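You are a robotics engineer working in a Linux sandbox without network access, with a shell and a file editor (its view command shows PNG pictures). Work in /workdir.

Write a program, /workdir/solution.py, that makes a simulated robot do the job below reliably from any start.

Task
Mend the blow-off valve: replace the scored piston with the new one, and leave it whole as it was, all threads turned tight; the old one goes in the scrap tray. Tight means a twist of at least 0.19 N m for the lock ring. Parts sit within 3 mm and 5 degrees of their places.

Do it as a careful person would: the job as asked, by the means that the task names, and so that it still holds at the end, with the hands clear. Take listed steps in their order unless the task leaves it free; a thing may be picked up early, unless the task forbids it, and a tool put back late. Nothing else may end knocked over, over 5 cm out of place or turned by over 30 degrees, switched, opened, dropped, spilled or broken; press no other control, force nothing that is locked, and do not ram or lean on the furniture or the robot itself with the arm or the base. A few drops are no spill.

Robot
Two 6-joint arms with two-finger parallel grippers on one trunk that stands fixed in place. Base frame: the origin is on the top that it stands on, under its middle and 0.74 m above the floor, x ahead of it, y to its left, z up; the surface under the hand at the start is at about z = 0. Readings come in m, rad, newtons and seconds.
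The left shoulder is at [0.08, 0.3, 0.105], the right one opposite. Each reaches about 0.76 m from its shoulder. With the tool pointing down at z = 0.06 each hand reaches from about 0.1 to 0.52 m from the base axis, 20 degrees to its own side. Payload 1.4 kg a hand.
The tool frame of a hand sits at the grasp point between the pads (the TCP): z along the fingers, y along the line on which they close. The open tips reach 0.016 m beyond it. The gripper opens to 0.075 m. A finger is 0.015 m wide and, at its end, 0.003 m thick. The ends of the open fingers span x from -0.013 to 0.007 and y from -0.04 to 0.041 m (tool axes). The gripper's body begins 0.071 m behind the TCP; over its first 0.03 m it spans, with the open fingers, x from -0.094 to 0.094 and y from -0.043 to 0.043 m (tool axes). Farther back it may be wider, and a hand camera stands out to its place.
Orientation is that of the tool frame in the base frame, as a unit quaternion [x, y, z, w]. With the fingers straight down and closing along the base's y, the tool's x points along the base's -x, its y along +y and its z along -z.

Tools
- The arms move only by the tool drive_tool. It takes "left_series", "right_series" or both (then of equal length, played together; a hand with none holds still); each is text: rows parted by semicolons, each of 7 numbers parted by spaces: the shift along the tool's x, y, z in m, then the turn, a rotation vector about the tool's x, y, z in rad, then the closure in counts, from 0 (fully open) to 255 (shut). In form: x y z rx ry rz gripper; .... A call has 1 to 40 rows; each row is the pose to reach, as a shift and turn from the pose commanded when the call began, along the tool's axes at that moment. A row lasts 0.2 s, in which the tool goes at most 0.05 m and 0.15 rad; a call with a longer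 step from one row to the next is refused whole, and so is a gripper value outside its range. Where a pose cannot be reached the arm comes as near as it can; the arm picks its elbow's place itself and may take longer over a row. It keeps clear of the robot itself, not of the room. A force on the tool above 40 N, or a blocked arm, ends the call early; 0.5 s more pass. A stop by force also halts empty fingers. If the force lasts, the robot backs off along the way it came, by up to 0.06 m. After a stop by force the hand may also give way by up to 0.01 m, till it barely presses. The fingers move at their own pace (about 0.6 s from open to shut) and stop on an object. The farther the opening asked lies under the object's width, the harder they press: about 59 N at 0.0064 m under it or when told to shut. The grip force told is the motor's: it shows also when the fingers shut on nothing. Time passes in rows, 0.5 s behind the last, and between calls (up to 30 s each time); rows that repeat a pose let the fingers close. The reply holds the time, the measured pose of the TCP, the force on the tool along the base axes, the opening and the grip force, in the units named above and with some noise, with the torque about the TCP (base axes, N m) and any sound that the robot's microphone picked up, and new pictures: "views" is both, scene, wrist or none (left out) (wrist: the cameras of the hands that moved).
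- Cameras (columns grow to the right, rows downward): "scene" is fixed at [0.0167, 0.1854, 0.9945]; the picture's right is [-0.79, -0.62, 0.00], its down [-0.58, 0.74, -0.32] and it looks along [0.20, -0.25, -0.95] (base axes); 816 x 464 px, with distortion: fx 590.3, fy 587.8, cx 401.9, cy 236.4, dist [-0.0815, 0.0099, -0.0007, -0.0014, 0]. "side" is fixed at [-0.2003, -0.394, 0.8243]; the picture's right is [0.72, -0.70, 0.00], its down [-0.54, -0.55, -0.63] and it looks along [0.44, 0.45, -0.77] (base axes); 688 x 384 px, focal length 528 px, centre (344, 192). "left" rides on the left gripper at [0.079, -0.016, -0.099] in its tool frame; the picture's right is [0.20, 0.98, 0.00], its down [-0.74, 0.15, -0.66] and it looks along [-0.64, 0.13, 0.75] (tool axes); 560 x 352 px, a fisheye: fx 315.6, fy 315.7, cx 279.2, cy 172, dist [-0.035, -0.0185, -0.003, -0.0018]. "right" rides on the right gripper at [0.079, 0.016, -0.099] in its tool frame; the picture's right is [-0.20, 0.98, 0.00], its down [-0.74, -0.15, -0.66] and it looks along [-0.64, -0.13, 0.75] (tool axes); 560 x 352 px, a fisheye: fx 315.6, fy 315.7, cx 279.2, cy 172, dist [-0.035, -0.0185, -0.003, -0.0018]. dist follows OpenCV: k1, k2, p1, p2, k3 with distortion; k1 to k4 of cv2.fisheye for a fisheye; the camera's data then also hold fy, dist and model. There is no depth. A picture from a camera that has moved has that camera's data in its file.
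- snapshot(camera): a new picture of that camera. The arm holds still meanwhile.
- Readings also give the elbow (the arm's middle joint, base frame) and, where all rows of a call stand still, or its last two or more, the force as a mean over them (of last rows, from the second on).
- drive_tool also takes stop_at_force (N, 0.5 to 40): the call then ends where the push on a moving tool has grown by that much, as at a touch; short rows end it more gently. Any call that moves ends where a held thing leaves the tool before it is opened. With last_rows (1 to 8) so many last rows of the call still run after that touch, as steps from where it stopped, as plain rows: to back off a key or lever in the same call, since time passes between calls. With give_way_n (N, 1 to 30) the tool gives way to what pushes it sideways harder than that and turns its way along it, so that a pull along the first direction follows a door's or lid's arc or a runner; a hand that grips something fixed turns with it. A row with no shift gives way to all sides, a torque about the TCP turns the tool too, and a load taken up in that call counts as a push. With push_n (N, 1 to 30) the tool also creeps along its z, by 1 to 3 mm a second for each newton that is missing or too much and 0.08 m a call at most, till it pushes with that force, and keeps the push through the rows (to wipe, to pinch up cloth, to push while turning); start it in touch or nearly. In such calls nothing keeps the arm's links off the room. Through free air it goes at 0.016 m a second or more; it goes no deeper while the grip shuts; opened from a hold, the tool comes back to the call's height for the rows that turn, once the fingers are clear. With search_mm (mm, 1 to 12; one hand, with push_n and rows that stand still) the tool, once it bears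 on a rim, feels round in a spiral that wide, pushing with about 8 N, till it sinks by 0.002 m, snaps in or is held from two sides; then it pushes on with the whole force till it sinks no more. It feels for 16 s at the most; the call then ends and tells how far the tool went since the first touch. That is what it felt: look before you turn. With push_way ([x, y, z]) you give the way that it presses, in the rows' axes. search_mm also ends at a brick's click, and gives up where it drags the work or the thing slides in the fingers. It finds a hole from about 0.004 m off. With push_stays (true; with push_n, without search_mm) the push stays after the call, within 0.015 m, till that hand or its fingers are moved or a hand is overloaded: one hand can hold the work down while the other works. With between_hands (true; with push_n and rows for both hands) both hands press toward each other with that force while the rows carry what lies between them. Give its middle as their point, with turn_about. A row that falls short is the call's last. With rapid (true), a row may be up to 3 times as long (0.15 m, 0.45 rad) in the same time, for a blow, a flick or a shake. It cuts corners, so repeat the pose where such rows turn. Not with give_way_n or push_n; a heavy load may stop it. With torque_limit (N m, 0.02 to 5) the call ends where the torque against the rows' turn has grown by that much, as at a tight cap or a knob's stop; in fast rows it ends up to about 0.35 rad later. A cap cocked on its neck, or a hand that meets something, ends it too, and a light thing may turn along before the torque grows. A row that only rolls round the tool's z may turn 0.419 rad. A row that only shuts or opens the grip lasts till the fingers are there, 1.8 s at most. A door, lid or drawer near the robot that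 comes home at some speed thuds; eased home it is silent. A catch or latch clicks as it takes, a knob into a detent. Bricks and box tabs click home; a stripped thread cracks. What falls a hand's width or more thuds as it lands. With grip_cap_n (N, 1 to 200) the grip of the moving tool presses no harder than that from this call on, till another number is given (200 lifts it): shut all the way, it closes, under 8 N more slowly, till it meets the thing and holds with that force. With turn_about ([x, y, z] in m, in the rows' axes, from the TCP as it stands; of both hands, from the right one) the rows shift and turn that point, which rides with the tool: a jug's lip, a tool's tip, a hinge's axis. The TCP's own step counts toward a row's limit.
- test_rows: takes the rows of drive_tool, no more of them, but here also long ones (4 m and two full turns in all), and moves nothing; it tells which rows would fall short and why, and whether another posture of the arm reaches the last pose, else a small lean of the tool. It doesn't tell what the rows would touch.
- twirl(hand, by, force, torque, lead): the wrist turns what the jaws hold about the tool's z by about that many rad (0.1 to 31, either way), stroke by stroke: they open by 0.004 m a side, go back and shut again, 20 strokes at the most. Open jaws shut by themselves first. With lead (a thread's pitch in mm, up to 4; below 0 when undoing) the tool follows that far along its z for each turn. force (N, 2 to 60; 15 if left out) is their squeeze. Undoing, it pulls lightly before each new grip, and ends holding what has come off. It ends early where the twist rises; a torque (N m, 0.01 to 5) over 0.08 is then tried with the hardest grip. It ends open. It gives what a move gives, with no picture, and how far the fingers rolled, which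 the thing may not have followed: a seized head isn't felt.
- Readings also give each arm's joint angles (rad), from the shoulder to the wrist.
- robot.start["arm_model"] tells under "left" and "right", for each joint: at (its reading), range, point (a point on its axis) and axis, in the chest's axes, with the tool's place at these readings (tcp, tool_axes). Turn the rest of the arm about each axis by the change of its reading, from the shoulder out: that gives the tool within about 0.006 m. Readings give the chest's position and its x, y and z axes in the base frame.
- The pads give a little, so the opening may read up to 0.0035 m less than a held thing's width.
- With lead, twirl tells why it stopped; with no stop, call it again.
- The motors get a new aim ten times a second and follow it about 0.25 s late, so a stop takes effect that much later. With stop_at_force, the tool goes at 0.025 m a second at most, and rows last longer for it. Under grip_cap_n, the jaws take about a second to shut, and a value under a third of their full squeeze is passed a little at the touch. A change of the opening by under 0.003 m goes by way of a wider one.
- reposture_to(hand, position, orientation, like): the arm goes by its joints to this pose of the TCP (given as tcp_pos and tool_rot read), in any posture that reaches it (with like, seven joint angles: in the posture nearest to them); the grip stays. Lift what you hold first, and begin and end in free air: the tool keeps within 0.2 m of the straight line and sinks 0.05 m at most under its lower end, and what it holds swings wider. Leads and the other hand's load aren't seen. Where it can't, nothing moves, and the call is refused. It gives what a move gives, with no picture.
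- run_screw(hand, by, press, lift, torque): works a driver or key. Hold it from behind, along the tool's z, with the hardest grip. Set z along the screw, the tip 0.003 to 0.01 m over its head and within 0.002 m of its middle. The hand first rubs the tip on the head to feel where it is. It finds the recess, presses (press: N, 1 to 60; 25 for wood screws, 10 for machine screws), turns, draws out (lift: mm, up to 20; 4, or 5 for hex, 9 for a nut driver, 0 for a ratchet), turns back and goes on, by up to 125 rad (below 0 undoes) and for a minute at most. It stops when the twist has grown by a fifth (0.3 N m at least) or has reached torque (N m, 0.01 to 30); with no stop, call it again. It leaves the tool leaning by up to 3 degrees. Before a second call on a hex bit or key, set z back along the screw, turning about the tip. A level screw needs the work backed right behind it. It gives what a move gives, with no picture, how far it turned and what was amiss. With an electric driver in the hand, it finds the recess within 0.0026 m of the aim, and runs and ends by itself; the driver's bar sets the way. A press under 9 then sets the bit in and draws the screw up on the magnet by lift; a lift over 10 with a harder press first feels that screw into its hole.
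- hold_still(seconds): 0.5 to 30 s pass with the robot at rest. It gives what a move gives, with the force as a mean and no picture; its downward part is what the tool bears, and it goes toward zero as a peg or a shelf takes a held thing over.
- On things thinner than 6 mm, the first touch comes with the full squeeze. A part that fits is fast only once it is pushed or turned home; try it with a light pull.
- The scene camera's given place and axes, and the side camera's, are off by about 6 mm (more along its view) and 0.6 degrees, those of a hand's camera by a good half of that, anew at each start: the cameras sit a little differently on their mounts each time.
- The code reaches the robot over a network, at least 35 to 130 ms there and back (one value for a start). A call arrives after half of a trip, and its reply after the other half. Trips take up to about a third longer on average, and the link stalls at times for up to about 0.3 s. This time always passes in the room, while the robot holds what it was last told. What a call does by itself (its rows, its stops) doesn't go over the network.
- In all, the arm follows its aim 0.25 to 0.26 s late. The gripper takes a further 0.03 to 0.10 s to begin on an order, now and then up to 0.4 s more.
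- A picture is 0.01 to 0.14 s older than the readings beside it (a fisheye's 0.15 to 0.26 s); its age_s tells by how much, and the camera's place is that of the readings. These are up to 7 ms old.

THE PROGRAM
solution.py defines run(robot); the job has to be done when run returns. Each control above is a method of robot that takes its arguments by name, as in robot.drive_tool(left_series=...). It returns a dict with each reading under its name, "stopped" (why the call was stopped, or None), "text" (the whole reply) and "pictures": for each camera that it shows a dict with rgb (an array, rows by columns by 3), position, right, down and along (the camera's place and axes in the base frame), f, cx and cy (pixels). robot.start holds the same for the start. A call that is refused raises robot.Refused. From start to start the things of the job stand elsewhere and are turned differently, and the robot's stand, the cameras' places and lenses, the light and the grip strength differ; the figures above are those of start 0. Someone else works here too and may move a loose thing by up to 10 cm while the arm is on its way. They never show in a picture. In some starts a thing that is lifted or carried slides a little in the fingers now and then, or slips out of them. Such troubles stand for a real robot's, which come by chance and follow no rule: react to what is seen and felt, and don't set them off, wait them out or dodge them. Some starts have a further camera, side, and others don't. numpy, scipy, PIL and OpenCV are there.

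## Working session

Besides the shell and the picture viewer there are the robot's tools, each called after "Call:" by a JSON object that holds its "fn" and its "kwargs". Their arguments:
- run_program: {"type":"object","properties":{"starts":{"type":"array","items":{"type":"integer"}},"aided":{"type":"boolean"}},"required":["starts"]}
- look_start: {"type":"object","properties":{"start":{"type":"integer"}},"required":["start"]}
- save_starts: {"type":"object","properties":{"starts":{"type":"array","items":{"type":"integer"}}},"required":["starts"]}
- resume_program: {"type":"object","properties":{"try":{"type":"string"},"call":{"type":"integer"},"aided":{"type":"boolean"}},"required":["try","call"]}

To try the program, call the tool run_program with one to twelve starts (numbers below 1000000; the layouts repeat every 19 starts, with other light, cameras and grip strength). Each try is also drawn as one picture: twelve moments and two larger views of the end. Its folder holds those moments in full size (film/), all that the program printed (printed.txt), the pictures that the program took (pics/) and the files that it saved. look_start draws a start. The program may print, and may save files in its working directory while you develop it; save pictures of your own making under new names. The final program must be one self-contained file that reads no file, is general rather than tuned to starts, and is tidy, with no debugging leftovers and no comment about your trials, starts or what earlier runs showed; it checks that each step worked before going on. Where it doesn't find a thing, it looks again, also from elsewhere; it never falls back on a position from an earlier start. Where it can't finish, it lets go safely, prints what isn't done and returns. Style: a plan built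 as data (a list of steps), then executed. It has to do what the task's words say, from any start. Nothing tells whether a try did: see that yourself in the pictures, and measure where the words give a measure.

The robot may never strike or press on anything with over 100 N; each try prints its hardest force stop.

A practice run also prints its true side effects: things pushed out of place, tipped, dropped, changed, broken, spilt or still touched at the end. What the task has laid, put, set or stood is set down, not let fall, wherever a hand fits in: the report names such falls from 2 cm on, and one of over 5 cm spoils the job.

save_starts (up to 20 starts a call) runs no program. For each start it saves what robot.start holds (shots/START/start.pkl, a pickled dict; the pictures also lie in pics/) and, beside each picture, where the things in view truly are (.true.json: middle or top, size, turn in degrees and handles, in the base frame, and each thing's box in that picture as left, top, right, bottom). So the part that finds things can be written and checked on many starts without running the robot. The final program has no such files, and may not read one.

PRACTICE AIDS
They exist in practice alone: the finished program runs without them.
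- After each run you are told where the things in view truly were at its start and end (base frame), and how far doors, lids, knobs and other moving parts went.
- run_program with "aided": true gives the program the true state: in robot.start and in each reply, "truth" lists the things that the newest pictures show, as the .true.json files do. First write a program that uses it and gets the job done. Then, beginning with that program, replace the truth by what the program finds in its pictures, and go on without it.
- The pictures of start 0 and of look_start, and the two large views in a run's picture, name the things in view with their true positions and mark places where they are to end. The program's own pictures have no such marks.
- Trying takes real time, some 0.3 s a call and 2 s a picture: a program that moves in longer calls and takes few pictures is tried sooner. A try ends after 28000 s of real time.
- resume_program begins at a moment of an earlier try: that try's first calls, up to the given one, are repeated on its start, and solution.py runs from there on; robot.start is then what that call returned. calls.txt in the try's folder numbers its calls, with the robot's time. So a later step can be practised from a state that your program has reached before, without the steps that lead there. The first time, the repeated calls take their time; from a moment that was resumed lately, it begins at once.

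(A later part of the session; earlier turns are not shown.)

```bash
cd /workdir && cat src/a_geom.py src/c_parts.py
```

```text
"""Mends the blow-off valve: takes it apart, scraps the scored piston, builds it up round the new one
and turns the lock ring tight. PLAN, at the end of the file, lists the steps.

Things are found by fitting the edges of their shapes to the pictures. The valve stands fast, so every
picture of it from a hand's camera also tells where that hand truly is.
"""
import copy
from collections import namedtuple
from functools import cached_property
from itertools import islice

import cv2
import numpy as np
from scipy.spatial.transform import Rotation

MM = 0.001
DEG = np.pi / 180
UP = np.array([0.0, 0.0, 1.0])
UPRIGHT = np.diag([-1.0, 1.0, -1.0])
inv = np.linalg.inv
norm = np.linalg.norm


class Trouble(Exception):
    """A step did not work and cannot be made to."""


class Mishap(Trouble):
    """A step did not work, but may after a fresh look."""


# ---------------------------------------------------------------- poses (4 x 4 matrices)

def pose(p=(0, 0, 0), R=np.eye(3)):
    T = np.eye(4)
    T[:3, :3], T[:3, 3] = R, p
    return T


def turn(vector):
    return cv2.Rodrigues(np.asarray(vector, float))[0]


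def carry(T, points):
    return np.asarray(points) @ T[:3, :3].T + T[:3, 3]


def nudge(T, step):
    """T shifted by step[:3] and turned about its own origin by step[3:]."""
    return pose(T[:3, 3] + step[:3], turn(step[3:]) @ T[:3, :3])


def gap(A, B):
    """The nudge that takes B to A."""
    return np.r_[A[:3, 3] - B[:3, 3], Rotation.from_matrix(A[:3, :3] @ B[:3, :3].T).as_rotvec()]


def shifted(T, shift):
    return pose(T[:3, 3] + shift, T[:3, :3])


def at_height(T, z):
    return pose([T[0, 3], T[1, 3], z], T[:3, :3])


def heading(yaw):
    return np.array([np.cos(yaw), np.sin(yaw), 0.0])


def downward(p, yaw, lean=0.0):
    """Fingers down at p, the hand camera looking along yaw; lean swings the tips that way."""
    return pose(p, turn(yaw * UP) @ turn([0, -lean, 0]) @ UPRIGHT)


def yaw_of(T):
    return np.arctan2(-T[0, 1], T[1, 1])


def tilt_of(T):
    return np.arccos(np.clip(T[2, 2], -1, 1))


def quarters(T):
    """0 for a thing that stands, 1 if it lies on its side, 2 if it is upside down."""
    return int(round(tilt_of(T) / (np.pi / 2)))


def top_way(T):
    """Where the top of a lying thing points."""
    return np.arctan2(T[1, 2], T[0, 2])


def wrap(angle):
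    return (angle + np.pi) % (2 * np.pi) - np.pi


# ---------------------------------------------------------------- pictures

class View:
    """A picture with its camera; `hidden` marks the pixels that are to be ignored."""

    RIM = 200

    def __init__(self, data):
        axes = np.array([data["right"], data["down"], data["along"]], float).T
        self.T = pose(data["position"], Rotation.from_matrix(axes).as_matrix())
        self.focal = np.array([data["f"], data.get("fy", data["f"])], float)
        self.centre = np.array([data["cx"], data["cy"]], float)
        self.fisheye = data.get("model") == "fisheye"
        self.k = np.array(data.get("dist", [0] * 5), float)
        self.rgb = np.asarray(data["rgb"])
        self.image = cv2.GaussianBlur(self.rgb.astype(np.float32), (0, 0), 0.7)
        self.size = np.array(self.rgb.shape[1::-1])
        self.hidden = np.zeros(self.rgb.shape[:2], bool)

    @property
    def eye(self):
        return self.T[:3, 3]

    @cached_property
    def edge_maps(self):
        """For each of twelve directions, how clear an edge across it is at each pixel; with a blank rim."""
        image = cv2.GaussianBlur(self.rgb.astype(np.float32), (0, 0), 1.3)
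        level = 8 * (image.mean(2, keepdims=True) + 25)
        gx, gy = cv2.Sobel(image, -1, 1, 0) / level, cv2.Sobel(image, -1, 0, 1) / level
        xx, xy, yy = (gx * gx).sum(2), (gx * gy).sum(2), (gy * gy).sum(2)
        maps, blank = [], 0.15
        for a in np.arange(12) * np.pi / 12:
            c, s = np.cos(a), np.sin(a)
            square = np.clip(xx * c * c + 2 * xy * c * s + yy * s * s, 0, xx + yy)
            match = np.clip((np.sqrt(square) - 1.5 * np.sqrt(xx + yy - square)) / 0.1, 0, 1)
            match[self.hidden] = blank
            maps.append(np.pad(match, self.RIM, constant_values=blank))
        return maps

    def placed(self, T):
        view = copy.copy(self)
        view.T = T
        return view

    def hide(self, points):
        """Ignores what lies within the outline of some points, if they are all ahead of the camera."""
        if ((points - self.eye) @ self.T[:3, 2]).min() > 0.02:
            covered = np.zeros(self.hidden.shape, np.uint8)
            cv2.fillConvexPoly(covered, cv2.convexHull(np.round(self.project(points)).astype(np.int32)), 1)
            self.hidden = self.hidden | (covered > 0)

    def _bend(self, t):
        k, s = self.k, t * t
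        return 1 + s * (k[0] + s * (k[1] + s * (k[2] + s * k[3])))

    def _warp(self, m):
        k, x, y = self.k, m[..., 0], m[..., 1]
        s = np.minimum(x * x + y * y, 1.5)
        g = s * (k[0] + s * (k[1] + s * k[4]))
        return np.stack([x * g + 2 * k[2] * x * y + k[3] * (s + 2 * x * x),
                         y * g + 2 * k[3] * x * y + k[2] * (s + 2 * y * y)], -1)

    def project(self, points):
        q = (np.asarray(points, float) - self.eye) @ self.T[:3, :3]
        if self.fisheye:
            r = np.hypot(q[..., 0], q[..., 1]) + 1e-12
            t = np.minimum(np.arctan2(r, q[..., 2]), 1.4)
            m = q[..., :2] * (t * self._bend(t) / r)[..., None]
        else:
            m = q[..., :2] / q[..., 2:]
            m = m + self._warp(m)
        return m * self.focal + self.centre

    def rays(self, pixels):
        m = (np.asarray(pixels, float) - self.centre) / self.focal
        if self.fisheye:
            t = d = norm(m, axis=-1, keepdims=True) + 1e-12
            for _ in range(12):
                t = np.minimum(d / self._bend(t), 1.4)
            q = np.concatenate([m * np.sin(t) / d, np.cos(t)], -1)
        else:
            n = m
            for _ in range(8):
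                n = m - self._warp(n)
            q = np.concatenate([n, np.ones_like(n[..., :1])], -1)
        return q / norm(q, axis=-1, keepdims=True) @ self.T[:3, :3].T

    def on_level(self, pixels, z):
        rays = self.rays(pixels)
        return self.eye + rays * (z - self.eye[2]) / rays[..., 2:]

    def shows(self, points, margin=5):
        uv = np.round(self.project(points)).astype(int)
        inside = ((uv >= margin) & (uv < self.size - margin)).all(-1)
        uv = np.clip(uv, 0, self.size - 1)
        return inside & ~self.hidden[uv[..., 1], uv[..., 0]]

    def sample(self, image, pixels):
        q = np.asarray(pixels, np.float32)
        return cv2.remap(image, q[..., 0], q[..., 1], cv2.INTER_CUBIC, borderMode=cv2.BORDER_REPLICATE)


# ---------------------------------------------------------------- the valve and its parts (mm)

BODY = [Slab(49.6, 64.6, 1, 9.6, 36, (9.6, 1)), Slab(24.3, 40.4, 9.6, 15.7, 18, (15.7,)), Horn(),
        *(Turned([(3.75, 9.6, 0), (3.75, 11.9, 8)], at=(41 * a, 56 * b), flank=0) for a in (1, -1) for b in (1, -1)),
        Turned([(22.3, 15.7, 30), (22.3, 49.4, 0)]),
        Turned([(22.5, 49.4, 30), (22.8, 61.5, 40)], bore=19.2, marks=[(19.2, 61.5, 40)])]
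WHOLE = BODY + [Turned([(28.5, 52.5, 40), (28.5, 71.2, 40)]),
                Turned([(18.5, 71, 0), (18.5, 104.6, 36), (15, 108, 30), (3, 108, 0), (3, 119, 0)])]
TRAY = [Slab(65, 50, 29.9, 30, 30, (30,))]
TRAY_FLOOR = 0.004
PITCH = 0.0015


class Part:
    """A loose part, its origin in the middle of its underside. It is gripped `grip` above that,
    where it is `width` wide. On the valve it sits at height `home`, and on its way there it is
    lined up at each of the heights `gates`, the first of which is clear of the valve. Unscrewed,
    it rests `rest` above its home. After a fall it may rest at one of the `tilts` (degrees), and is
    then gripped `waist` along its axis, where it is `girth` wide. In a picture, at least the share
    `fill` of it has its tint."""

    def __init__(self, name, tint, shape, width, grip, home, gates, waist, tilts=(90,), girth=None, rest=0.0, fill=0.6):
        self.name, self.tint, self.shape, self.fill = name, tint, shape, fill
        self.width, self.grip, self.home, self.gates = width * MM, grip * MM, home * MM, np.array(gates) * MM
        self.waist, self.tilts, self.girth = waist * MM, np.array([0, *tilts]) * DEG, (girth or width) * MM
        self.rest = rest * MM
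        self.outline = np.vstack([solid.outline[:, :2] for solid in shape])
        self.radius, self.height = self.outline.max(0)

    def depth(self, tilt):
        """How far it reaches below its origin."""
        return max(0, (self.outline @ [abs(np.sin(tilt)), -np.cos(tilt)]).max())

    def resting(self, point, yaw=0.0, tilt=0.0):
        """Its pose with its waist over a point of the table and its top tipped toward yaw."""
        return pose(point + self.depth(tilt) * UP - self.waist * np.sin(tilt) * heading(yaw), turn(yaw * UP) @ turn([0, tilt, 0]))

    def foot(self, T):
        """The point of the table under its waist."""
        return np.r_[carry(T, self.waist * UP)[:2], T[2, 3] - self.depth(tilt_of(T))]

    def settled(self, T):
        """The resting pose that is nearest to T."""
        return self.resting(self.foot(T), top_way(T), self.tilts[abs(self.tilts - tilt_of(T)).argmin()])

    def top(self, T):
        return T[2, 3] + self.depth(np.pi - tilt_of(T))

    def span(self, T):
        return self.girth if quarters(T) else self.width


PISTON = [Turned([(15.8, 0.5, 40), (15.8, 24.8, 0), (15.3, 25.9, 40), (7, 26, 0), (7, 28.5, 0), (5.8, 28.6, 0),
                  (5.8, 52.5, 0), (4.4, 54.3, 16)], flank=10)]
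RING = Part("lock ring", "dark",
            [Turned([(28.7, 0.5, 48), (28.7, 18.8, 48)], bore=23, marks=[(23, 0.5, 36)]),
             Turned([(28.7, 15, 0), (28.7, 18.8, 0)], bore=19.2, marks=[(19.2, 18.8, 36)])],
            57, 19, 52, (124, 97), 9.5, (90, 180), rest=5, fill=0.5)
DOME = Part("dome", "grey",
            [Turned([(18.5, 0, 0), (18.5, 6, 0), (22.7, 6, 0), (22.7, 9.2, 40), (18.4, 9.2, 30), (18.5, 48.7, 36),
                     (15, 52, 30), (3, 52, 0), (3, 63, 0)])],
            36.5, 33, 56, (105, 66), 31, (96,), fill=0.2)
SEAT = Part("spring seat", "red", [Turned([(6.7, 0, 48), (8, 3, 0), (13.7, 3.1, 40), (13.7, 14.5, 40)])],
            27.3, 19.5, 85, (92,), 8.8, (90, 180))
SPRING = Part("spring", "yellow", [Turned([(12.2, 1, 40), (12.2, 32, 40)], bore=8.7, marks=[(8.7, 32, 30)], flank=12)],
              24.4, 28, 56, (89, 63), 16, fill=0.45)
OLD_PISTON = Part("scored piston", "dark", PISTON, 11.3, 51, 30, (67, 60), 15, girth=31.6)
NEW_PISTON = Part("new piston", "yellow", PISTON, 11.3, 51, 30, (67, 60), 15, girth=31.6)
```

```bash
cd /workdir && cat src/b_shapes.py src/c_spot.py
```

```text
# ---------------------------------------------------------------- solids, by their visible edges

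class Slab:
    """A flat box round the z axis (mm)."""

    def __init__(self, half_x, half_y, low, high, count, levels):
        self.half = np.array([half_x, half_y]) * MM
        self.low, self.high = low * MM, high * MM
        self.count, self.levels = count, np.array(levels) * MM

    def holds(self, P):
        return ((abs(P[..., :2]) < self.half - 0.3 * MM).all(-1)
                & (P[..., 2] < self.high - 0.3 * MM) & (P[..., 2] > self.low - MM))

    def edges(self, eye):
        corners = np.array([[1, 1], [-1, 1], [-1, -1], [1, -1]]) * self.half
        for z in self.levels:
            for a, b in zip(corners, np.roll(corners, -1, 0)):
                yield line(np.r_[a, z], np.r_[b, z], self.count, 0.04)


class Turned:
    """A solid of revolution (mm). Outline rows, bottom up: radius, height, edge points on that
    circle. `bore` is the radius of a hole through it, `marks` are further visible circles."""

    def __init__(self, outline, bore=0.0, marks=(), at=(0, 0), flank=8):
        self.outline = np.array(outline, float) * [MM, MM, 1]
        self.circles = np.array([*outline, *marks], float) * [MM, MM, 1]
        self.bore, self.at, self.flank = bore * MM, np.r_[at, 0] * MM, flank

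    def holds(self, P):
        P = P - self.at
        r, play = np.hypot(P[..., 0], P[..., 1]), 0.2 * MM
        heights = self.outline[:, 1] + 1e-7 * np.arange(len(self.outline))
        wall = np.minimum(*(np.interp(P[..., 2] + d, heights, self.outline[:, 0], 0, 0) for d in (play, -play)))
        return (r < wall - play) & (r >= self.bore + play * (self.bore > 0))

    def edges(self, eye):
        eye = eye - self.at
        facing, away = np.arctan2(eye[1], eye[0]), max(np.hypot(eye[0], eye[1]), 1e-6)
        for r, z, count in self.circles:
            if count:
                a = facing + np.arange(count) * 2 * np.pi / count
                yield (np.c_[r * np.cos(a), r * np.sin(a), 0 * a + z] + self.at,
                       np.c_[-np.sin(a), np.cos(a), 0 * a])
        for (r0, z0, _), (r1, z1, _) in zip(self.outline, self.outline[1:]):
            if self.flank and z1 - z0 > 4.5 * MM:
                side = np.arccos(np.clip((r0 + (r1 - r0) * (eye[2] - z0) / (z1 - z0)) / away, -1, 1))
                for u in heading(facing + side), heading(facing - side):
                    yield line(self.at + r0 * u + z0 * UP, self.at + r1 * u + z1 * UP, self.flank, 0.12)


class Horn:
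    """The valve's outlet, on either side of it: it only hides other edges."""

    def holds(self, P):
        return (abs(abs(P[..., 0]) - 38 * MM) < 15 * MM) & (np.hypot(P[..., 1], P[..., 2] - 32 * MM) < 17 * MM)

    def edges(self, eye):
        return []


def line(a, b, count, inset):
    t = np.linspace(inset, 1 - inset, count)[:, None]
    return a + (b - a) * t, np.tile((b - a) / norm(b - a), (count, 1))


SIGHT_STEPS = np.r_[np.arange(0.8, 16, 0.8), np.arange(16, 150, 3)] * MM


def all_edges(view, shape, T):
    found = [edge for solid in shape for edge in solid.edges(carry(inv(T), view.eye))]
    return carry(T, np.vstack([e[0] for e in found])), np.vstack([e[1] for e in found]) @ T[:3, :3].T


def in_sight(view, points, bodies):
    toward = view.eye - points
    toward /= norm(toward, axis=1, keepdims=True)
    lines = points[:, None] + toward[:, None] * SIGHT_STEPS[:, None]
    free = np.ones(len(points), bool)
    for shape, T in bodies:
        local = carry(inv(T), lines)
        for solid in shape:
            free &= ~solid.holds(local).any(1)
    return free


def visible_edges(view, shape, T, others=()):
    P, D = all_edges(view, shape, T)
    keep = view.shows(P) & in_sight(view, P, [(shape, T), *others])
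    return P[keep], D[keep]


# ---------------------------------------------------------------- fitting edges to a picture

def edge_normals(view, P, D):
    uv = view.project(P)
    along = view.project(P + 1e-4 * D) - uv
    along /= norm(along, axis=1, keepdims=True) + 1e-12
    return uv, np.c_[-along[:, 1], along[:, 0]]


def edge_candidates(view, uv, normals, reach):
    """Offsets along each normal, and how clear an edge lies there (0 to 1)."""
    s = np.arange(-reach - 1, reach + 1.01, 0.5)
    across = uv[:, None] + normals[:, None] * s[:, None]
    along = np.c_[normals[:, 1], -normals[:, 0]][:, None]
    profile = sum(view.sample(view.image, across + k * along) for k in (-1, 0, 1)) / 3
    slope = norm(profile[:, 2:] - profile[:, :-2], axis=2)
    a, b, c = slope[:, :-2], slope[:, 1:-1], slope[:, 2:]
    peak = (b > a) & (b >= c)
    offsets = s[2:-2] + 0.25 * peak * (a - c) / np.minimum(a - 2 * b + c, -1e-6)
    contrast = b / (profile[:, 2:-2].mean(2) + 25)
    return offsets, peak * np.clip((contrast - 0.04) / 0.16, 0, 1)


def nearest_edges(offsets, clarity, expected, blur):
    weights = clarity * np.exp(-0.5 * ((offsets - expected[:, None]) / blur) ** 2)
    total = weights.sum(1)
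    return (weights * offsets).sum(1) / (total + 1e-9), total / (total + 0.15)


def edge_jacobian(view, P, uv, normals, origin):
    g = np.stack([((view.project(P + 1e-5 * e) - uv) * normals).sum(1) / 1e-5 for e in np.eye(3)], 1)
    return np.c_[g, np.cross(P - origin, g)]


def fit_edges(view, edges_at, start, expected, spread, blurs=(4, 2.5, 1.5, 0.9, 0.7)):
    """Refines the pose `start` of a thing that is expected at `expected`, give or take `spread`.
    Returns the pose, the share of its edges that the picture bears out, and the information."""
    T, prior = start, np.diag(np.asarray(spread, float) ** -2)
    for blur in blurs:
        P, D = edges_at(T)
        if len(P) < 12:
            return T, 0.0, np.zeros((6, 6))
        uv, normals = edge_normals(view, P, D)
        offsets, clarity = edge_candidates(view, uv, normals, np.ceil(2.5 * blur))
        J = edge_jacobian(view, P, uv, normals, T[:3, 3])
        step, pull = np.zeros(6), prior @ gap(expected, T)
        for _ in range(4):
            target, support = nearest_edges(offsets, clarity, J @ step, blur)
            weighted = J.T * support / (1.5 * blur) ** 2
            step = np.linalg.solve(weighted @ J + prior, weighted @ target + pull)
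        T = nudge(T, step)
    return T, support.mean(), weighted @ J


def search_edges(view, P, D, reach, turns=(0,), zooms=(1,)):
    """The rigid motion that slides edges over the picture to where they match it best."""
    middle = P.mean(0)
    ray = middle - view.eye
    best = (-1.0,)
    for angle in turns:
        R = turn(angle * ray / norm(ray))
        for zoom in zooms:
            M = pose(view.eye + ray / zoom - R @ middle, R)
            uv, normals = edge_normals(view, carry(M, P), D @ R.T)
            kinds = np.round(np.arctan2(normals[:, 1], normals[:, 0]) * 12 / np.pi).astype(int) % 12
            uv = np.clip(np.round(uv).astype(int) + view.RIM - reach, 0, view.size + 2 * (view.RIM - reach) - 1)
            votes = sum(view.edge_maps[k][v:v + 2 * reach + 1:2, u:u + 2 * reach + 1:2] for (u, v), k in zip(uv, kinds))
            row, column = np.unravel_index(votes.argmax(), votes.shape)
            if votes[row, column] > best[0]:
                best = votes[row, column], M, 2 * np.array([column, row]) - reach
    _, M, slide = best
    uv = view.project(middle)
    R = turn(np.cross(view.rays(uv), view.rays(uv + slide)))
    return pose(view.eye - R @ view.eye, R) @ M


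def fit_shape(view, shape, expected, spread, others=(), reach=0, turns=(0,), zooms=(1,), start=None, **options):
    start = expected if start is None else start
    if reach:
        P, D = all_edges(view, shape, start)
        keep = in_sight(view, P, [(shape, start), *others])
        if keep.sum() >= 12:
            start = search_edges(view, P[keep], D[keep], reach, turns, zooms) @ start
    return fit_edges(view, lambda T: visible_edges(view, shape, T, others), start, expected, spread, **options)


# ---------------------------------------------------------------- finding things by colour and outline

MAT = np.array([0.37, 0.50, 0.39], np.float32)


def tints(view):
    """Masks by colour, once the light has been evened out on the green mat."""
    image = cv2.GaussianBlur(view.rgb.astype(np.float32) / 255, (0, 0), 0.9)
    hue, sat, value = cv2.split(cv2.cvtColor(image, cv2.COLOR_RGB2HSV))
    green = (abs(hue - 125) < 50) & (sat > 0.13) & (sat < 0.6) & (value > 0.2)
    if green.mean() > 0.02:
        hue, sat, value = cv2.split(cv2.cvtColor(image * MAT / np.median(image[green], 0), cv2.COLOR_RGB2HSV))
    masks = {"mat": (abs(hue - 128) < 35) & (sat > 0.15) & (sat < 0.5) & (value > 0.2),
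             "red": (abs(hue - 180) > 162) & (sat > 0.5) & (value > 0.13),
             "yellow": (abs(hue - 47) < 24) & (sat > 0.5) & (value > 0.13),
             "grey": (sat < 0.15) & (value > 0.3),
             "white": (sat < 0.25) & (value > 0.68)}
    masks["dark"] = (value < 0.27) & ~masks["mat"] & ~masks["red"] & ~(masks["yellow"] & (value > 0.2))
    masks["metal"] = ~(masks["mat"] | masks["red"] | masks["yellow"])
    return {name: mask & ~view.hidden for name, mask in masks.items()}


def disc(radius):
    return cv2.getStructuringElement(cv2.MORPH_ELLIPSE, (2 * int(radius) + 1,) * 2)


def patches(view, mask, level, close, thin, shrink=0.0):
    """The mask as seen from above on a level, with gaps closed, thin things dropped and the rest
    shrunk: the outline of each patch (m), largest first."""
    cell, corner = 0.002, np.array([-0.1, -0.65])
    x, y = np.meshgrid(np.arange(450) * cell + corner[0], np.arange(650) * cell + corner[1])
    uv = view.project(np.dstack([x, y, 0 * x + level])).astype(np.float32)
    plan = cv2.remap(mask.astype(np.uint8), uv[..., 0], uv[..., 1], cv2.INTER_NEAREST)
    plan = cv2.morphologyEx(plan, cv2.MORPH_CLOSE, disc(close / cell))
    plan = cv2.morphologyEx(plan, cv2.MORPH_OPEN, np.ones((int(thin / cell) + 1,) * 2, np.uint8))
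    plan = cv2.erode(plan, disc(shrink / cell))
    outlines = sorted(cv2.findContours(plan, cv2.RETR_EXTERNAL, cv2.CHAIN_APPROX_NONE)[0], key=cv2.contourArea)
    return [(outline[:, 0] * cell + corner).astype(np.float32) for outline in outlines[::-1]]


def oblong(outline):
    """The rectangle round an outline: its pose, with x along the long side, and its two sides."""
    (x, y), sides, angle = cv2.minAreaRect(outline)
    return pose([x, y, 0], turn((angle + 90 * (sides[1] > sides[0])) * DEG * UP)), max(sides), min(sides)


def fit_valve(view, shape, guess, reach, others=()):
    return fit_shape(view, shape, guess, [0.03, 0.03, 1e-4, 1e-4, 1e-4, 0.1], others, reach=reach, blurs=(1.5, 1, 0.7, 0.6))


def find_valve(view):
    cores = map(oblong, patches(view, tints(view)["metal"], 0.01, 0.006, 0, shrink=0.038))
    spots = [T[:3, 3] for T, length, _ in cores if length < 0.13 and T[0, 3] > 0.1 and norm(T[:3, 3]) < 0.6]
    best = None, 0.6
    for yaw in sorted(np.arange(-13, 13) * np.pi / 26, key=abs):
        best = max([best, *(fit_valve(view, WHOLE, pose(spot, turn(yaw * UP)), 16) for spot in spots)], key=lambda fit: fit[1])
        if best[1] > 0.7:
            break
    return best[0]


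def find_nearby(view, shape, expected, others, distances):
    """The valve's pose in a picture from a hand that may be far off, and its support.
    It is sought where it is expected, and then all round that at some distances."""
    best, least = (expected, 0.0), len(visible_edges(view, shape, expected, others)[0]) / 2
    for shift in [0 * UP] + [distance * heading(a) for distance in distances for a in np.arange(8) * np.pi / 4]:
        T, support, _ = fit_shape(view, shape, shifted(expected, shift), [0.02] * 3 + [0.1] * 3, others,
                                  reach=70, turns=(-0.07, 0, 0.07), zooms=(0.92, 1, 1.08))
        if support > best[1] and len(visible_edges(view, shape, T, others)[0]) > least:
            best = T, support
        if best[1] > 0.72:
            break
    return best


def find_tray(view):
    for outline in patches(view, tints(view)["red"], 0.028, 0.02, 0.05):
        T, length, breadth = oblong(outline)
        if 0.115 < length < 0.165 and 0.085 < breadth < 0.135:
            return fit_shape(view, TRAY, T, [0.01, 0.01, 1e-4, 1e-4, 1e-4, 0.05], blurs=(2.5, 1.5, 1))[0]
    return None


def find_leaflet(view):
    """The ends of the leaflet's lower edge."""
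    for outline in patches(view, tints(view)["white"], 0, 0.008, 0.006):
        if cv2.contourArea(outline) > 0.015 and 0.22 < outline[:, 0].min() < 0.6:
            corners = cv2.approxPolyDP(cv2.convexHull(outline), 0.01, True)[:, 0]
            sides = [(a, b) for a, b in zip(corners, np.roll(corners, -1, 0)) if abs(a[1] - b[1]) > 0.2 and a[0] + b[0] < 1.3]
            if sides:
                return sorted(min(sides, key=lambda side: side[0][0] + side[1][0]), key=lambda end: end[1])
    return None


def silhouette(view, part, T):
    mask = np.zeros(view.hidden.shape, np.uint8)
    a = np.arange(16) * np.pi / 8
    circles = [view.project(carry(T, np.c_[r * np.cos(a), r * np.sin(a), 0 * a + z])) for r, z in part.outline]
    for pair in zip(circles, circles[1:]):
        cv2.fillConvexPoly(mask, cv2.convexHull(np.round(16 * np.vstack(pair)).astype(np.int32)), 1, shift=4)
    return mask


def coloured(view, mask, part, T):
    """The share of the part's outline that has its colour, and the share of a seam round it."""
    inside = silhouette(view, part, T)
    seam = cv2.dilate(inside, disc(5)) > cv2.dilate(inside, disc(2))
    inside, seam = (inside > 0) & ~view.hidden, seam & ~view.hidden
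    return mask[inside].sum() / max(inside.sum(), 30), mask[seam].sum() / max(seam.sum(), 30)


ON_TABLE = np.array([0.01, 0.01, 0.002, 0.015, 0.015, 0.2])


def fit_resting(view, part, guess, others):
    """A part's pose, the share of its edges that are borne out, and a merit that also counts how many they are."""
    size = min(view.focal[0] * part.radius / norm(guess[:3, 3] - view.eye), 150)
    T, support, _ = max((fit_shape(view, part.shape, guess, ON_TABLE, others, reach=reach,
                                   turns=np.linspace(-0.2, 0.2, 5) if quarters(guess) == 1 else (0,),
                                   blurs=(2.5, 1.5, 0.9, 0.7) if view.fisheye else (1.8, 1.2, 0.7))
                         for reach in (0, int(0.7 * size) + 2)), key=lambda fit: fit[1])
    return T, support, (support - 0.45) * len(visible_edges(view, part.shape, T, others)[0])


def guesses(view, part, pixel):
    """The ways in which a part may rest on the table with its middle at a pixel."""
    for tilt in part.tilts:
        for yaw in np.arange(12 if np.sin(tilt) > 0.5 else 1) * np.pi / 6:
            T = part.resting(np.zeros(3), yaw, tilt)
            middle = carry(T, part.height * (0.8 if part is DOME and not tilt else 0.45) * UP)
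            yield shifted(T, view.on_level(pixel, middle[2]) - middle)


def find_part(view, part, allowed, others=(), best=None, record=0.0):
    """The pose of a part that rests on the table, whichever way up, at a point that is `allowed`.
    A pose `best` stands unless its merit `record` is beaten."""
    mask = tints(view)[part.tint]
    spots = cv2.morphologyEx(mask.astype(np.uint8), cv2.MORPH_OPEN, np.ones((3, 3), np.uint8))
    _, _, stats, middles = cv2.connectedComponentsWithStats(cv2.morphologyEx(spots, cv2.MORPH_CLOSE, disc(3 * view.fisheye)))
    for area, middle in zip(stats[1:, 4], middles[1:]):
        for T in guesses(view, part, middle) if view.rays(middle)[2] < -0.3 else ():
            if allowed(part.foot(T)) and 0.12 < area / (silhouette(view, part, T).sum() + 1) < 1.8:
                T, support, merit = fit_resting(view, part, T, others)
                share, seam = coloured(view, mask, part, T)
                if merit > record and support > (0.6 if quarters(T) and not view.fisheye else 0.5) and share > part.fill and seam < 0.5:
                    best, record = T, merit
    return best


def find_again(view, part, guess, others, doubt=0.0):
    """The pose of a part that should rest about as guessed, or None. If no more than the share `doubt`
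    of its edges bear the guess out, it is also sought afresh."""
    T, support, merit = fit_resting(view, part, part.settled(guess), others)
    if support < (0.48 if coloured(view, tints(view)[part.tint], part, T)[0] > max(part.fill, 0.5) else 0.62):
        T, merit = None, 0.0
    if T is None or support <= doubt:
        T = find_part(view, part, lambda p: norm((p - part.foot(guess))[:2]) < 0.035, others, T, merit)
    return T


def find_hold(view, part, expected, others):
    """Where a part sits in the fingers, in the hand's frame. It may have slid down or swung."""
    T, support, _ = fit_shape(view, part.shape, expected, [0.0012, 0.001, 0.003, 0.01, 0.03, 1e-3], others)
    if support < 0.68:
        gripped = expected @ pose(norm(expected[:3, 3]) * UP)
        fits = [fit_shape(view, part.shape, gripped @ pose(-z * UP, turn([0, swing, 0])), [0.003, 0.001, 0.004, 0.01, 0.1, 1e-3], others)
                for z in np.arange(part.grip - 0.004, part.height + 0.018, 0.004) for swing in (0, 0.2, -0.2)]
        slid, better, _ = max(fits, key=lambda fit: fit[1])
        if better > support + 0.1:
            return slid, better
    return T, support
```

```bash
cd /workdir && cat src/dev.py exp.py exp17.py ov.py
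```

```text
import pickle as _pk, sys as _sys, os as _os, time as _time, traceback as _tb, types as _types
np.set_printoptions(precision=1,suppress=True,linewidth=250)
_out=open('out.txt','w',buffering=1)
_J=[None];_t0=_time.time()
_print=print
def say(*a): _print(*a,file=_out)
def print(*a): _print(*a);say('!!',*a)
_NAMES={'lock ring':'lock ring','dome':'valve dome','spring seat':'spring seat','spring':'piston spring','scored piston':'scored piston','new piston':'new piston'}
class Rec:
    "logs every call"
    def __init__(s,robot): s._r=robot; s.start=robot.start; s.Refused=robot.Refused; s.n=0; s.f=open('log.pkl','wb'); _pk.dump({k:v for k,v in robot.start.items() if k!='pictures'},s.f)
    def __getattr__(s,name):
        def f(**kw):
            s.n+=1
            r=getattr(s._r,name)(**kw); _pk.dump((s.n,name,kw,{k:v for k,v in r.items() if k!='pictures'},{c:{k:v for k,v in p.items() if k!='rgb'} for c,p in r.get('pictures',{}).items()}),s.f); s.f.flush()
            if r.get('stopped'): say('   #',s.n,name,'STOP',r['stopped'][:110 if 'as much as was asked' not in r['stopped'] else 60])
            x=[l for l in r['text'].split('\n') if not l.startswith(('left','right','chest','time_s','taken','stopped')) or 'out of reach' in l]
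            if x and name!='test_rows': say('   #',s.n,name,'TEXT',x)
            return r
        return f
def _v0():
    b=_J[0].bench
    return np.zeros(3) if b.valve is None else b.valve[:3,3]
def show(h,tag=''):
    T=h.T;p=T[:3,3]-_v0();j=_J[0]
    say('#%d'%h.link.robot.n,tag,'t%.0f'%h.link.state['time_s'],h.name[0],p*1000,'tilt',T[:2,2]/DEG,'roll %.0f'%(wrap(yaw_of(T)-h.bearing(T[:3,3]))/DEG),'F',h.reading('wrist_force'),'Tz',h.reading('ft_torque')[2],'w %.1f'%(h.width*1000),h.reading('finger_force'),*(('part',((T@j.hold)[:3,3]-_v0())*1e3) if j.held else ()))
def _reg(): _sys.modules.setdefault(__name__,_types.ModuleType(__name__)).__dict__.update({k:v for k,v in globals().items() if isinstance(v,type)})
_PARTS={k:v for k,v in globals().items() if isinstance(v,Part)}
class _P(_pk.Pickler):
    def persistent_id(s,o): return next((k for k,v in _PARTS.items() if v is o),None)
class _U(_pk.Unpickler):
    def persistent_load(s,k): return _PARTS[k]
def keep(job,step,tag=''):
    link=job.link;r=link.robot;link.robot=None;st=link.state;link.state={k:(v if k!='pictures' else dict.fromkeys(v)) for k,v in st.items()}
    _reg();_P(open('state_%d.pkl'%r.n,'wb')).dump((job,step));link.robot=r;link.state=st;say('kept',r.n,tag)
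def restore(robot,run,n):
    _reg();job,step=_U(open(f'/workdir/runs/{run}/state_{n}.pkl','rb')).load();job.link.robot=Rec(robot);job.link.robot.n=n;_J[0]=job
    for h in job.hands:
        if not hasattr(h,'sag'): h.sag=np.zeros(6);h.chain.low[2]=BENT_ELBOW
    if not hasattr(job.bench,'strayed'): job.bench.strayed={}
    if not hasattr(job,'spots'): job.spots={}
    return job,step
def truth(L,name=None):
    d={t['name']:t for t in L.state.get('truth',[]) if 'centre' in t and not any(n in t['name'] for n in ('leaf','tub','aero'))}
    return d.get(_NAMES.get(name,name)) if name else d
def tr(L,*names):
    say('      truth',' | '.join('%s %s y%.0f t%.0f'%(k,(np.array(t['centre'])*1e3).round().astype(int),t['yaw'],t['tilt']) for k,t in truth(L).items() if not names or k in [_NAMES.get(n,n) for n in names]))
def dump_view(view,link,tag,**more):
    d=dict(view.__dict__);d.pop('image');d.update(more);d['truth']=truth(link);_os.makedirs('views',exist_ok=True);_pk.dump(d,open('views/%04d_%s.pkl'%(link.robot.n,tag),'wb'))
K6=np.array([1e3,1e3,1e3,57.3,57.3,57.3])
def _wrap(owner,name,after=None,before=None):
    f=getattr(owner,name) if owner else globals()[name]
    def g(*a,**k):
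        if before: before(*a,**k)
        r=f(*a,**k)
        if after: after(r,*a,**k)
        return r
    if owner: setattr(owner,name,g)
    else: globals()[name]=g
_last={}
def _fit(r,view,shape,expected,*a,**k):
    _last['fit']=r
    if not _last.get('quiet') and (view.fisheye or shape is not WHOLE) and not (len(a) and len(a[0]) and abs(a[0][4]-0.1)<1e-9 and a[0][0]==0.003):
        nm='valve' if shape is BODY or shape is WHOLE else next((p.name for p in _PARTS.values() if p.shape is shape),'?')
        say('      fit',nm,'%.2f'%r[1],gap(r[0],expected)*K6,'at',r[0][:3,3]*1e3 if nm!='valve' else '')
_wrap(None,'fit_shape',_fit)
_wrap(None,'coloured',lambda r,v,m,p,*a,**k:_last.get('quiet') or say('      colour',p.name,'%.2f %.2f'%r))
_wrap(None,'fit_resting',lambda r,v,p,*a,**k:_last.get('quiet') and r[1]>0.55 and say('         try %.2f merit %.0f tilt %.0f way %.0f'%(r[1],r[2],tilt_of(r[0])/DEG,top_way(r[0])/DEG)))
_wrap(None,'find_part',lambda *a,**k:_last.update(quiet=0),lambda *a,**k:_last.update(quiet=1))
for _n in 'find_part','find_again': _wrap(None,_n,lambda r,v,p,*a,**k:(say('      found',p.name,None if r is None else (p.foot(r)*1e3,'tilt %.0f way %.0f'%(tilt_of(r)/DEG,top_way(r)/DEG))),tr(_J[0].link,p.name)))
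_wrap(Job,'lift_of',lambda r,j,p,v:(say('      lift_of',p.name,r),tr(j.link,p.name)))
_wrap(Job,'check_hold',lambda r,j,v:say('      hold',j.hold[:3,3]*1e3,'lean %.1f'%(j.lean/DEG)))
def _look(r,h):
    j=_J[0];dump_view(r,h.link,h.name[0]+'_'+(j.held.name.replace(' ','') if j.held else ''),mount=h.mount,V=j.bench.valve,hold=j.hold if j.held else None,held=j.held.name if j.held else None,stack=[p.name for p in j.bench.stack],width=h.width,loose={p.name:T for p,T in j.bench.loose.items()})
    if j.held: tr(h.link,j.held.name)
_wrap(Hand,'look',_look)
_wrap(Link,'picture',lambda r,L,camera:dump_view(r,L,camera) if camera in('scene','side') else None)
_wrap(Hand,'rows',lambda r,h,poses,**k:show(h,'%d%s'%(len(poses),' '+str(k) if k else '')))
_wrap(Hand,'find_mount',lambda r,h:say('mount',r,h.mount[:3,3]*1e3))
_wrap(Job,'stance',lambda r,j,h,pt,*a,**k:say('      stance',h.name[0],pt*1e3,'r %.0f score %.2f roll %.1f lean %.2f'%(norm(pt[:2]-h.base[:2])*1e3,r.score,wrap(r.yaw-h.bearing(pt)),r.lean)))
for _n in ('train','take_off','lower_in','set_down','pick_up','park','touch_down','release','grip','recover','locate','tighten','free_hand'):
    if hasattr(Job,_n): _wrap(Job,_n,before=lambda j,*a,_n=_n,**k:say('--',_n,*[x.name for x in a if isinstance(x,(Part,Hand))]))
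def play(job,first=0,last=99):
    for i,(name,*args) in list(enumerate(PLAN))[first:last]:
        keep(job,i);say('==',i,name,*[a.name for a in args],'real %.0f cpu %.0f'%(_time.time()-_t0,_time.process_time()))
        carry_out(job,name,*args)
    keep(job,min(last,len(PLAN)));say('== end real %.0f cpu %.0f'%(_time.time()-_t0,_time.process_time()))
def fresh(robot):
    _J[0]=Job(Rec(robot));return _J[0]
def guarded(f):
    def run(robot):
        try: f(robot)
        except Exception: say(_tb.format_exc());print(_tb.format_exc()[-100:])
    return run
@guarded
def run(robot):
    play(fresh(robot))
_travel=Job.travel;_todo={};_rng=[None]
def travel(job,target,but=()):
    hand,b,part=job.hand,job.bench,job.held
    if part in _todo and (('valve' in but)==_todo[part]) and abs(job.lean)<0.1:
        height=max(CRUISE,b.top+0.012+job.overhang)
        a,e=[downward(T[:3,3]*[1,1,0]+height*UP,yaw_of(T)) for T in (hand.T,target)]
        mids=[M for f in _rng[0].uniform(0,1,30) for M in [nudge(a,f*gap(e,a))] if norm(M[:2,3]-b.axis[:2])>0.065 and hand.radius(M)>0.17]
        if mids:
            del _todo[part];mid=mids[0];hand.follow([a,mid])
            say('DROP',part.name,'from',(hand.T[:3,3]-b.axis)*1e3)
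            hand.closure=int(255*(1-(hand.width+0.006)/OPEN))
            try: hand.follow([nudge(mid,0.02*gap(e,a)/norm(gap(e,a)[:3]))])
            except Mishap: pass
            hand.jaws(0);raise Mishap('dropped')
    return _travel(job,target,but)
Job.travel=travel
@guarded
def run(robot):
    job=fresh(robot);play(job,0,1)
    _rng[0]=rng=np.random.default_rng(int(job.bench.axis[0]*1e6))
    _todo.update({p:bool(rng.integers(2)) for p in (RING,DOME,SEAT,SPRING)});_todo[OLD_PISTON]=False;_todo[NEW_PISTON]=True
    if rng.integers(2):
        del _todo[OLD_PISTON];sd=Job.set_down;once=[rng.choice([0.04,0.09])]
        def set_down(job,point,in_tray=False):
            if in_tray and once:
                b=job.bench;d=once.pop()*heading(np.pi/2*np.sign(b.tray[1,3]-b.axis[1])+rng.uniform(-1,1));say('DROP (none) tray belief moved by',d*1e3)
                b.tray=shifted(b.tray,d);point=point+d
            return sd(job,point,in_tray)
        Job.set_down=set_down
    for i in range(1,12):
        try: play(job,i,i+1)
        except Trouble as t:
            print('FAILED',PLAN[i][0],PLAN[i][1].name,t);return
"offline helpers on top of src"
import glob,pickle,os,sys
for f in sorted(glob.glob('/workdir/src/[a-z]_*.py')): exec(compile(open(f).read(),f,'exec'))
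np.set_printoptions(precision=2,suppress=True,linewidth=200)
def lv(p):
    f=sorted(glob.glob(p if p.startswith('/') or p.startswith('runs') else 'runs/'+p))[0]
    v=View.__new__(View);v.__dict__.update(pickle.load(open(f,'rb')));v.image=cv2.GaussianBlur(v.rgb.astype(np.float32),(0,0),0.7);v.name=os.path.basename(f)[:-4];return v
def crop(v,centre=None,half=90,size=450,draws=(),gain=1.0,gamma=1.0):
    c=np.array([280,176.]) if centre is None else (v.project(centre) if len(centre)==3 else np.array(centre,float))
    s=size/2/half;sg=-1 if v.fisheye else 1
    M=np.array([[sg*s,0,size/2-sg*s*c[0]],[0,sg*s,size/2-sg*s*c[1]]])
    im=cv2.warpAffine(v.rgb[...,::-1].copy(),M,(size,size),flags=cv2.INTER_CUBIC)
    im=np.clip(255*(im/255.*gain)**gamma,0,255).astype(np.uint8)
    for P,col in draws:
        if len(P)==0: continue
        uv=(v.project(P) if np.shape(P)[1]==3 else np.array(P))@M[:,:2].T+M[:,2]
        for u in uv: cv2.circle(im,(int(u[0]*16),int(u[1]*16)),16,col,-1,cv2.LINE_AA,4)
    cv2.putText(im,getattr(v,'name',''),(3,14),0,0.5,(0,255,255),1)
    return im
def tile(ims,cols,out='v/m.png'):
    ims=list(ims)
    while len(ims)%cols: ims.append(ims[0]*0)
    cv2.imwrite(out,np.vstack([np.hstack(ims[i:i+cols]) for i in range(0,len(ims),cols)]))
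def full(v,scale=1,draws=()):
    im=cv2.resize(v.rgb[...,::-1].copy(),None,fx=scale,fy=scale,interpolation=cv2.INTER_CUBIC)
    for P,col in draws:
        if len(P)==0: continue
        for u in ((v.project(P) if np.shape(P)[1]==3 else np.array(P))+.5)*scale-.5: cv2.circle(im,(int(u[0]*16),int(u[1]*16)),14,col,-1,cv2.LINE_AA,4)
    if v.fisheye: im=im[::-1,::-1].copy()
    cv2.putText(im,getattr(v,'name',''),(3,14),0,0.5,(0,255,255),1)
    return im
import types
def state(p):
    sys.modules.setdefault('<run_path>',types.ModuleType('<run_path>')).__dict__.update(globals())
    return pickle.load(open(sorted(glob.glob('runs/'+p))[0],'rb'))
def dims(make,p0,obs,sig=1.5,blurs=(3,2,1.3,.9,.7,.7),spread=None,fixed=()):
    "make(p)->shape; obs=[(view,T,others,spread)]; fits p (mm) with each pose free within its spread"
    names=list(p0);p=np.array([p0[k] for k in names],float);pp=p.copy();Ts=[o[1] for o in obs];n=len(p)
    sg=np.array([1e-3 if k in fixed else sig for k in names])
    for blur in blurs:
        N=n+6*len(obs);A=np.zeros((N,N));b=np.zeros(N);A[:n,:n]=np.diag(sg**-2);b[:n]=(pp-p)/sg**2;sups=[]
        for i,(v,T0,others,spr) in enumerate(obs):
            T=Ts[i];mk=lambda q:make(**dict(zip(names,q)))
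            sh=mk(p);P,D=all_edges(v,sh,T);keep=v.shows(P)&in_sight(v,P,[(sh,T),*others]);P,D=P[keep],D[keep]
            uv,nm=edge_normals(v,P,D);off,cl=edge_candidates(v,uv,nm,np.ceil(2.5*blur))
            t,s=nearest_edges(off,cl,np.zeros(len(P)),blur);sups.append(s.mean())
            J=np.zeros((len(P),N));J[:,n+6*i:n+6*i+6]=edge_jacobian(v,P,uv,nm,T[:3,3])
            for k in range(n):
                q=p.copy();q[k]+=.01;J[:,k]=((v.project(all_edges(v,mk(q),T)[0][keep])-uv)*nm).sum(1)/.01
            W=J.T*s/(1.5*blur)**2;A+=W@J;b+=W@t
            pr=np.asarray(spr,float)**-2;sl=slice(n+6*i,n+6*i+6);A[sl,sl]+=np.diag(pr);b[sl]+=pr*gap(T0,T)
        x=np.linalg.solve(A,b);p=p+x[:n];Ts=[nudge(T,x[n+6*i:n+6*i+6]) for i,T in enumerate(Ts)]
    sd=np.sqrt(np.diag(np.linalg.inv(A)))[:n]
    print({k:'%.2f±%.2f'%(a,s) for k,a,s in zip(names,p,sd)},np.array(sups))
    return make(**dict(zip(names,p))),Ts
import json
def shot(n,cam='scene'):
    st=pickle.load(open(f'shots/{n}/start.pkl','rb'))
    if cam not in st['pictures']: return None,None
    v=View(st['pictures'][cam]);v.name=f'{n}{cam}'
    t=json.load(open(glob.glob(f'shots/{n}/pics/*{cam}.true.json')[0]));return v,t
def job_of(run,n):
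    sys.modules.setdefault('<run_path>',types.ModuleType('<run_path>')).__dict__.update(globals())
    class U(pickle.Unpickler):
        def persistent_load(s,k): return globals()[k]
    return U(open(f'runs/{run}/state_{n}.pkl','rb')).load()[0]
```

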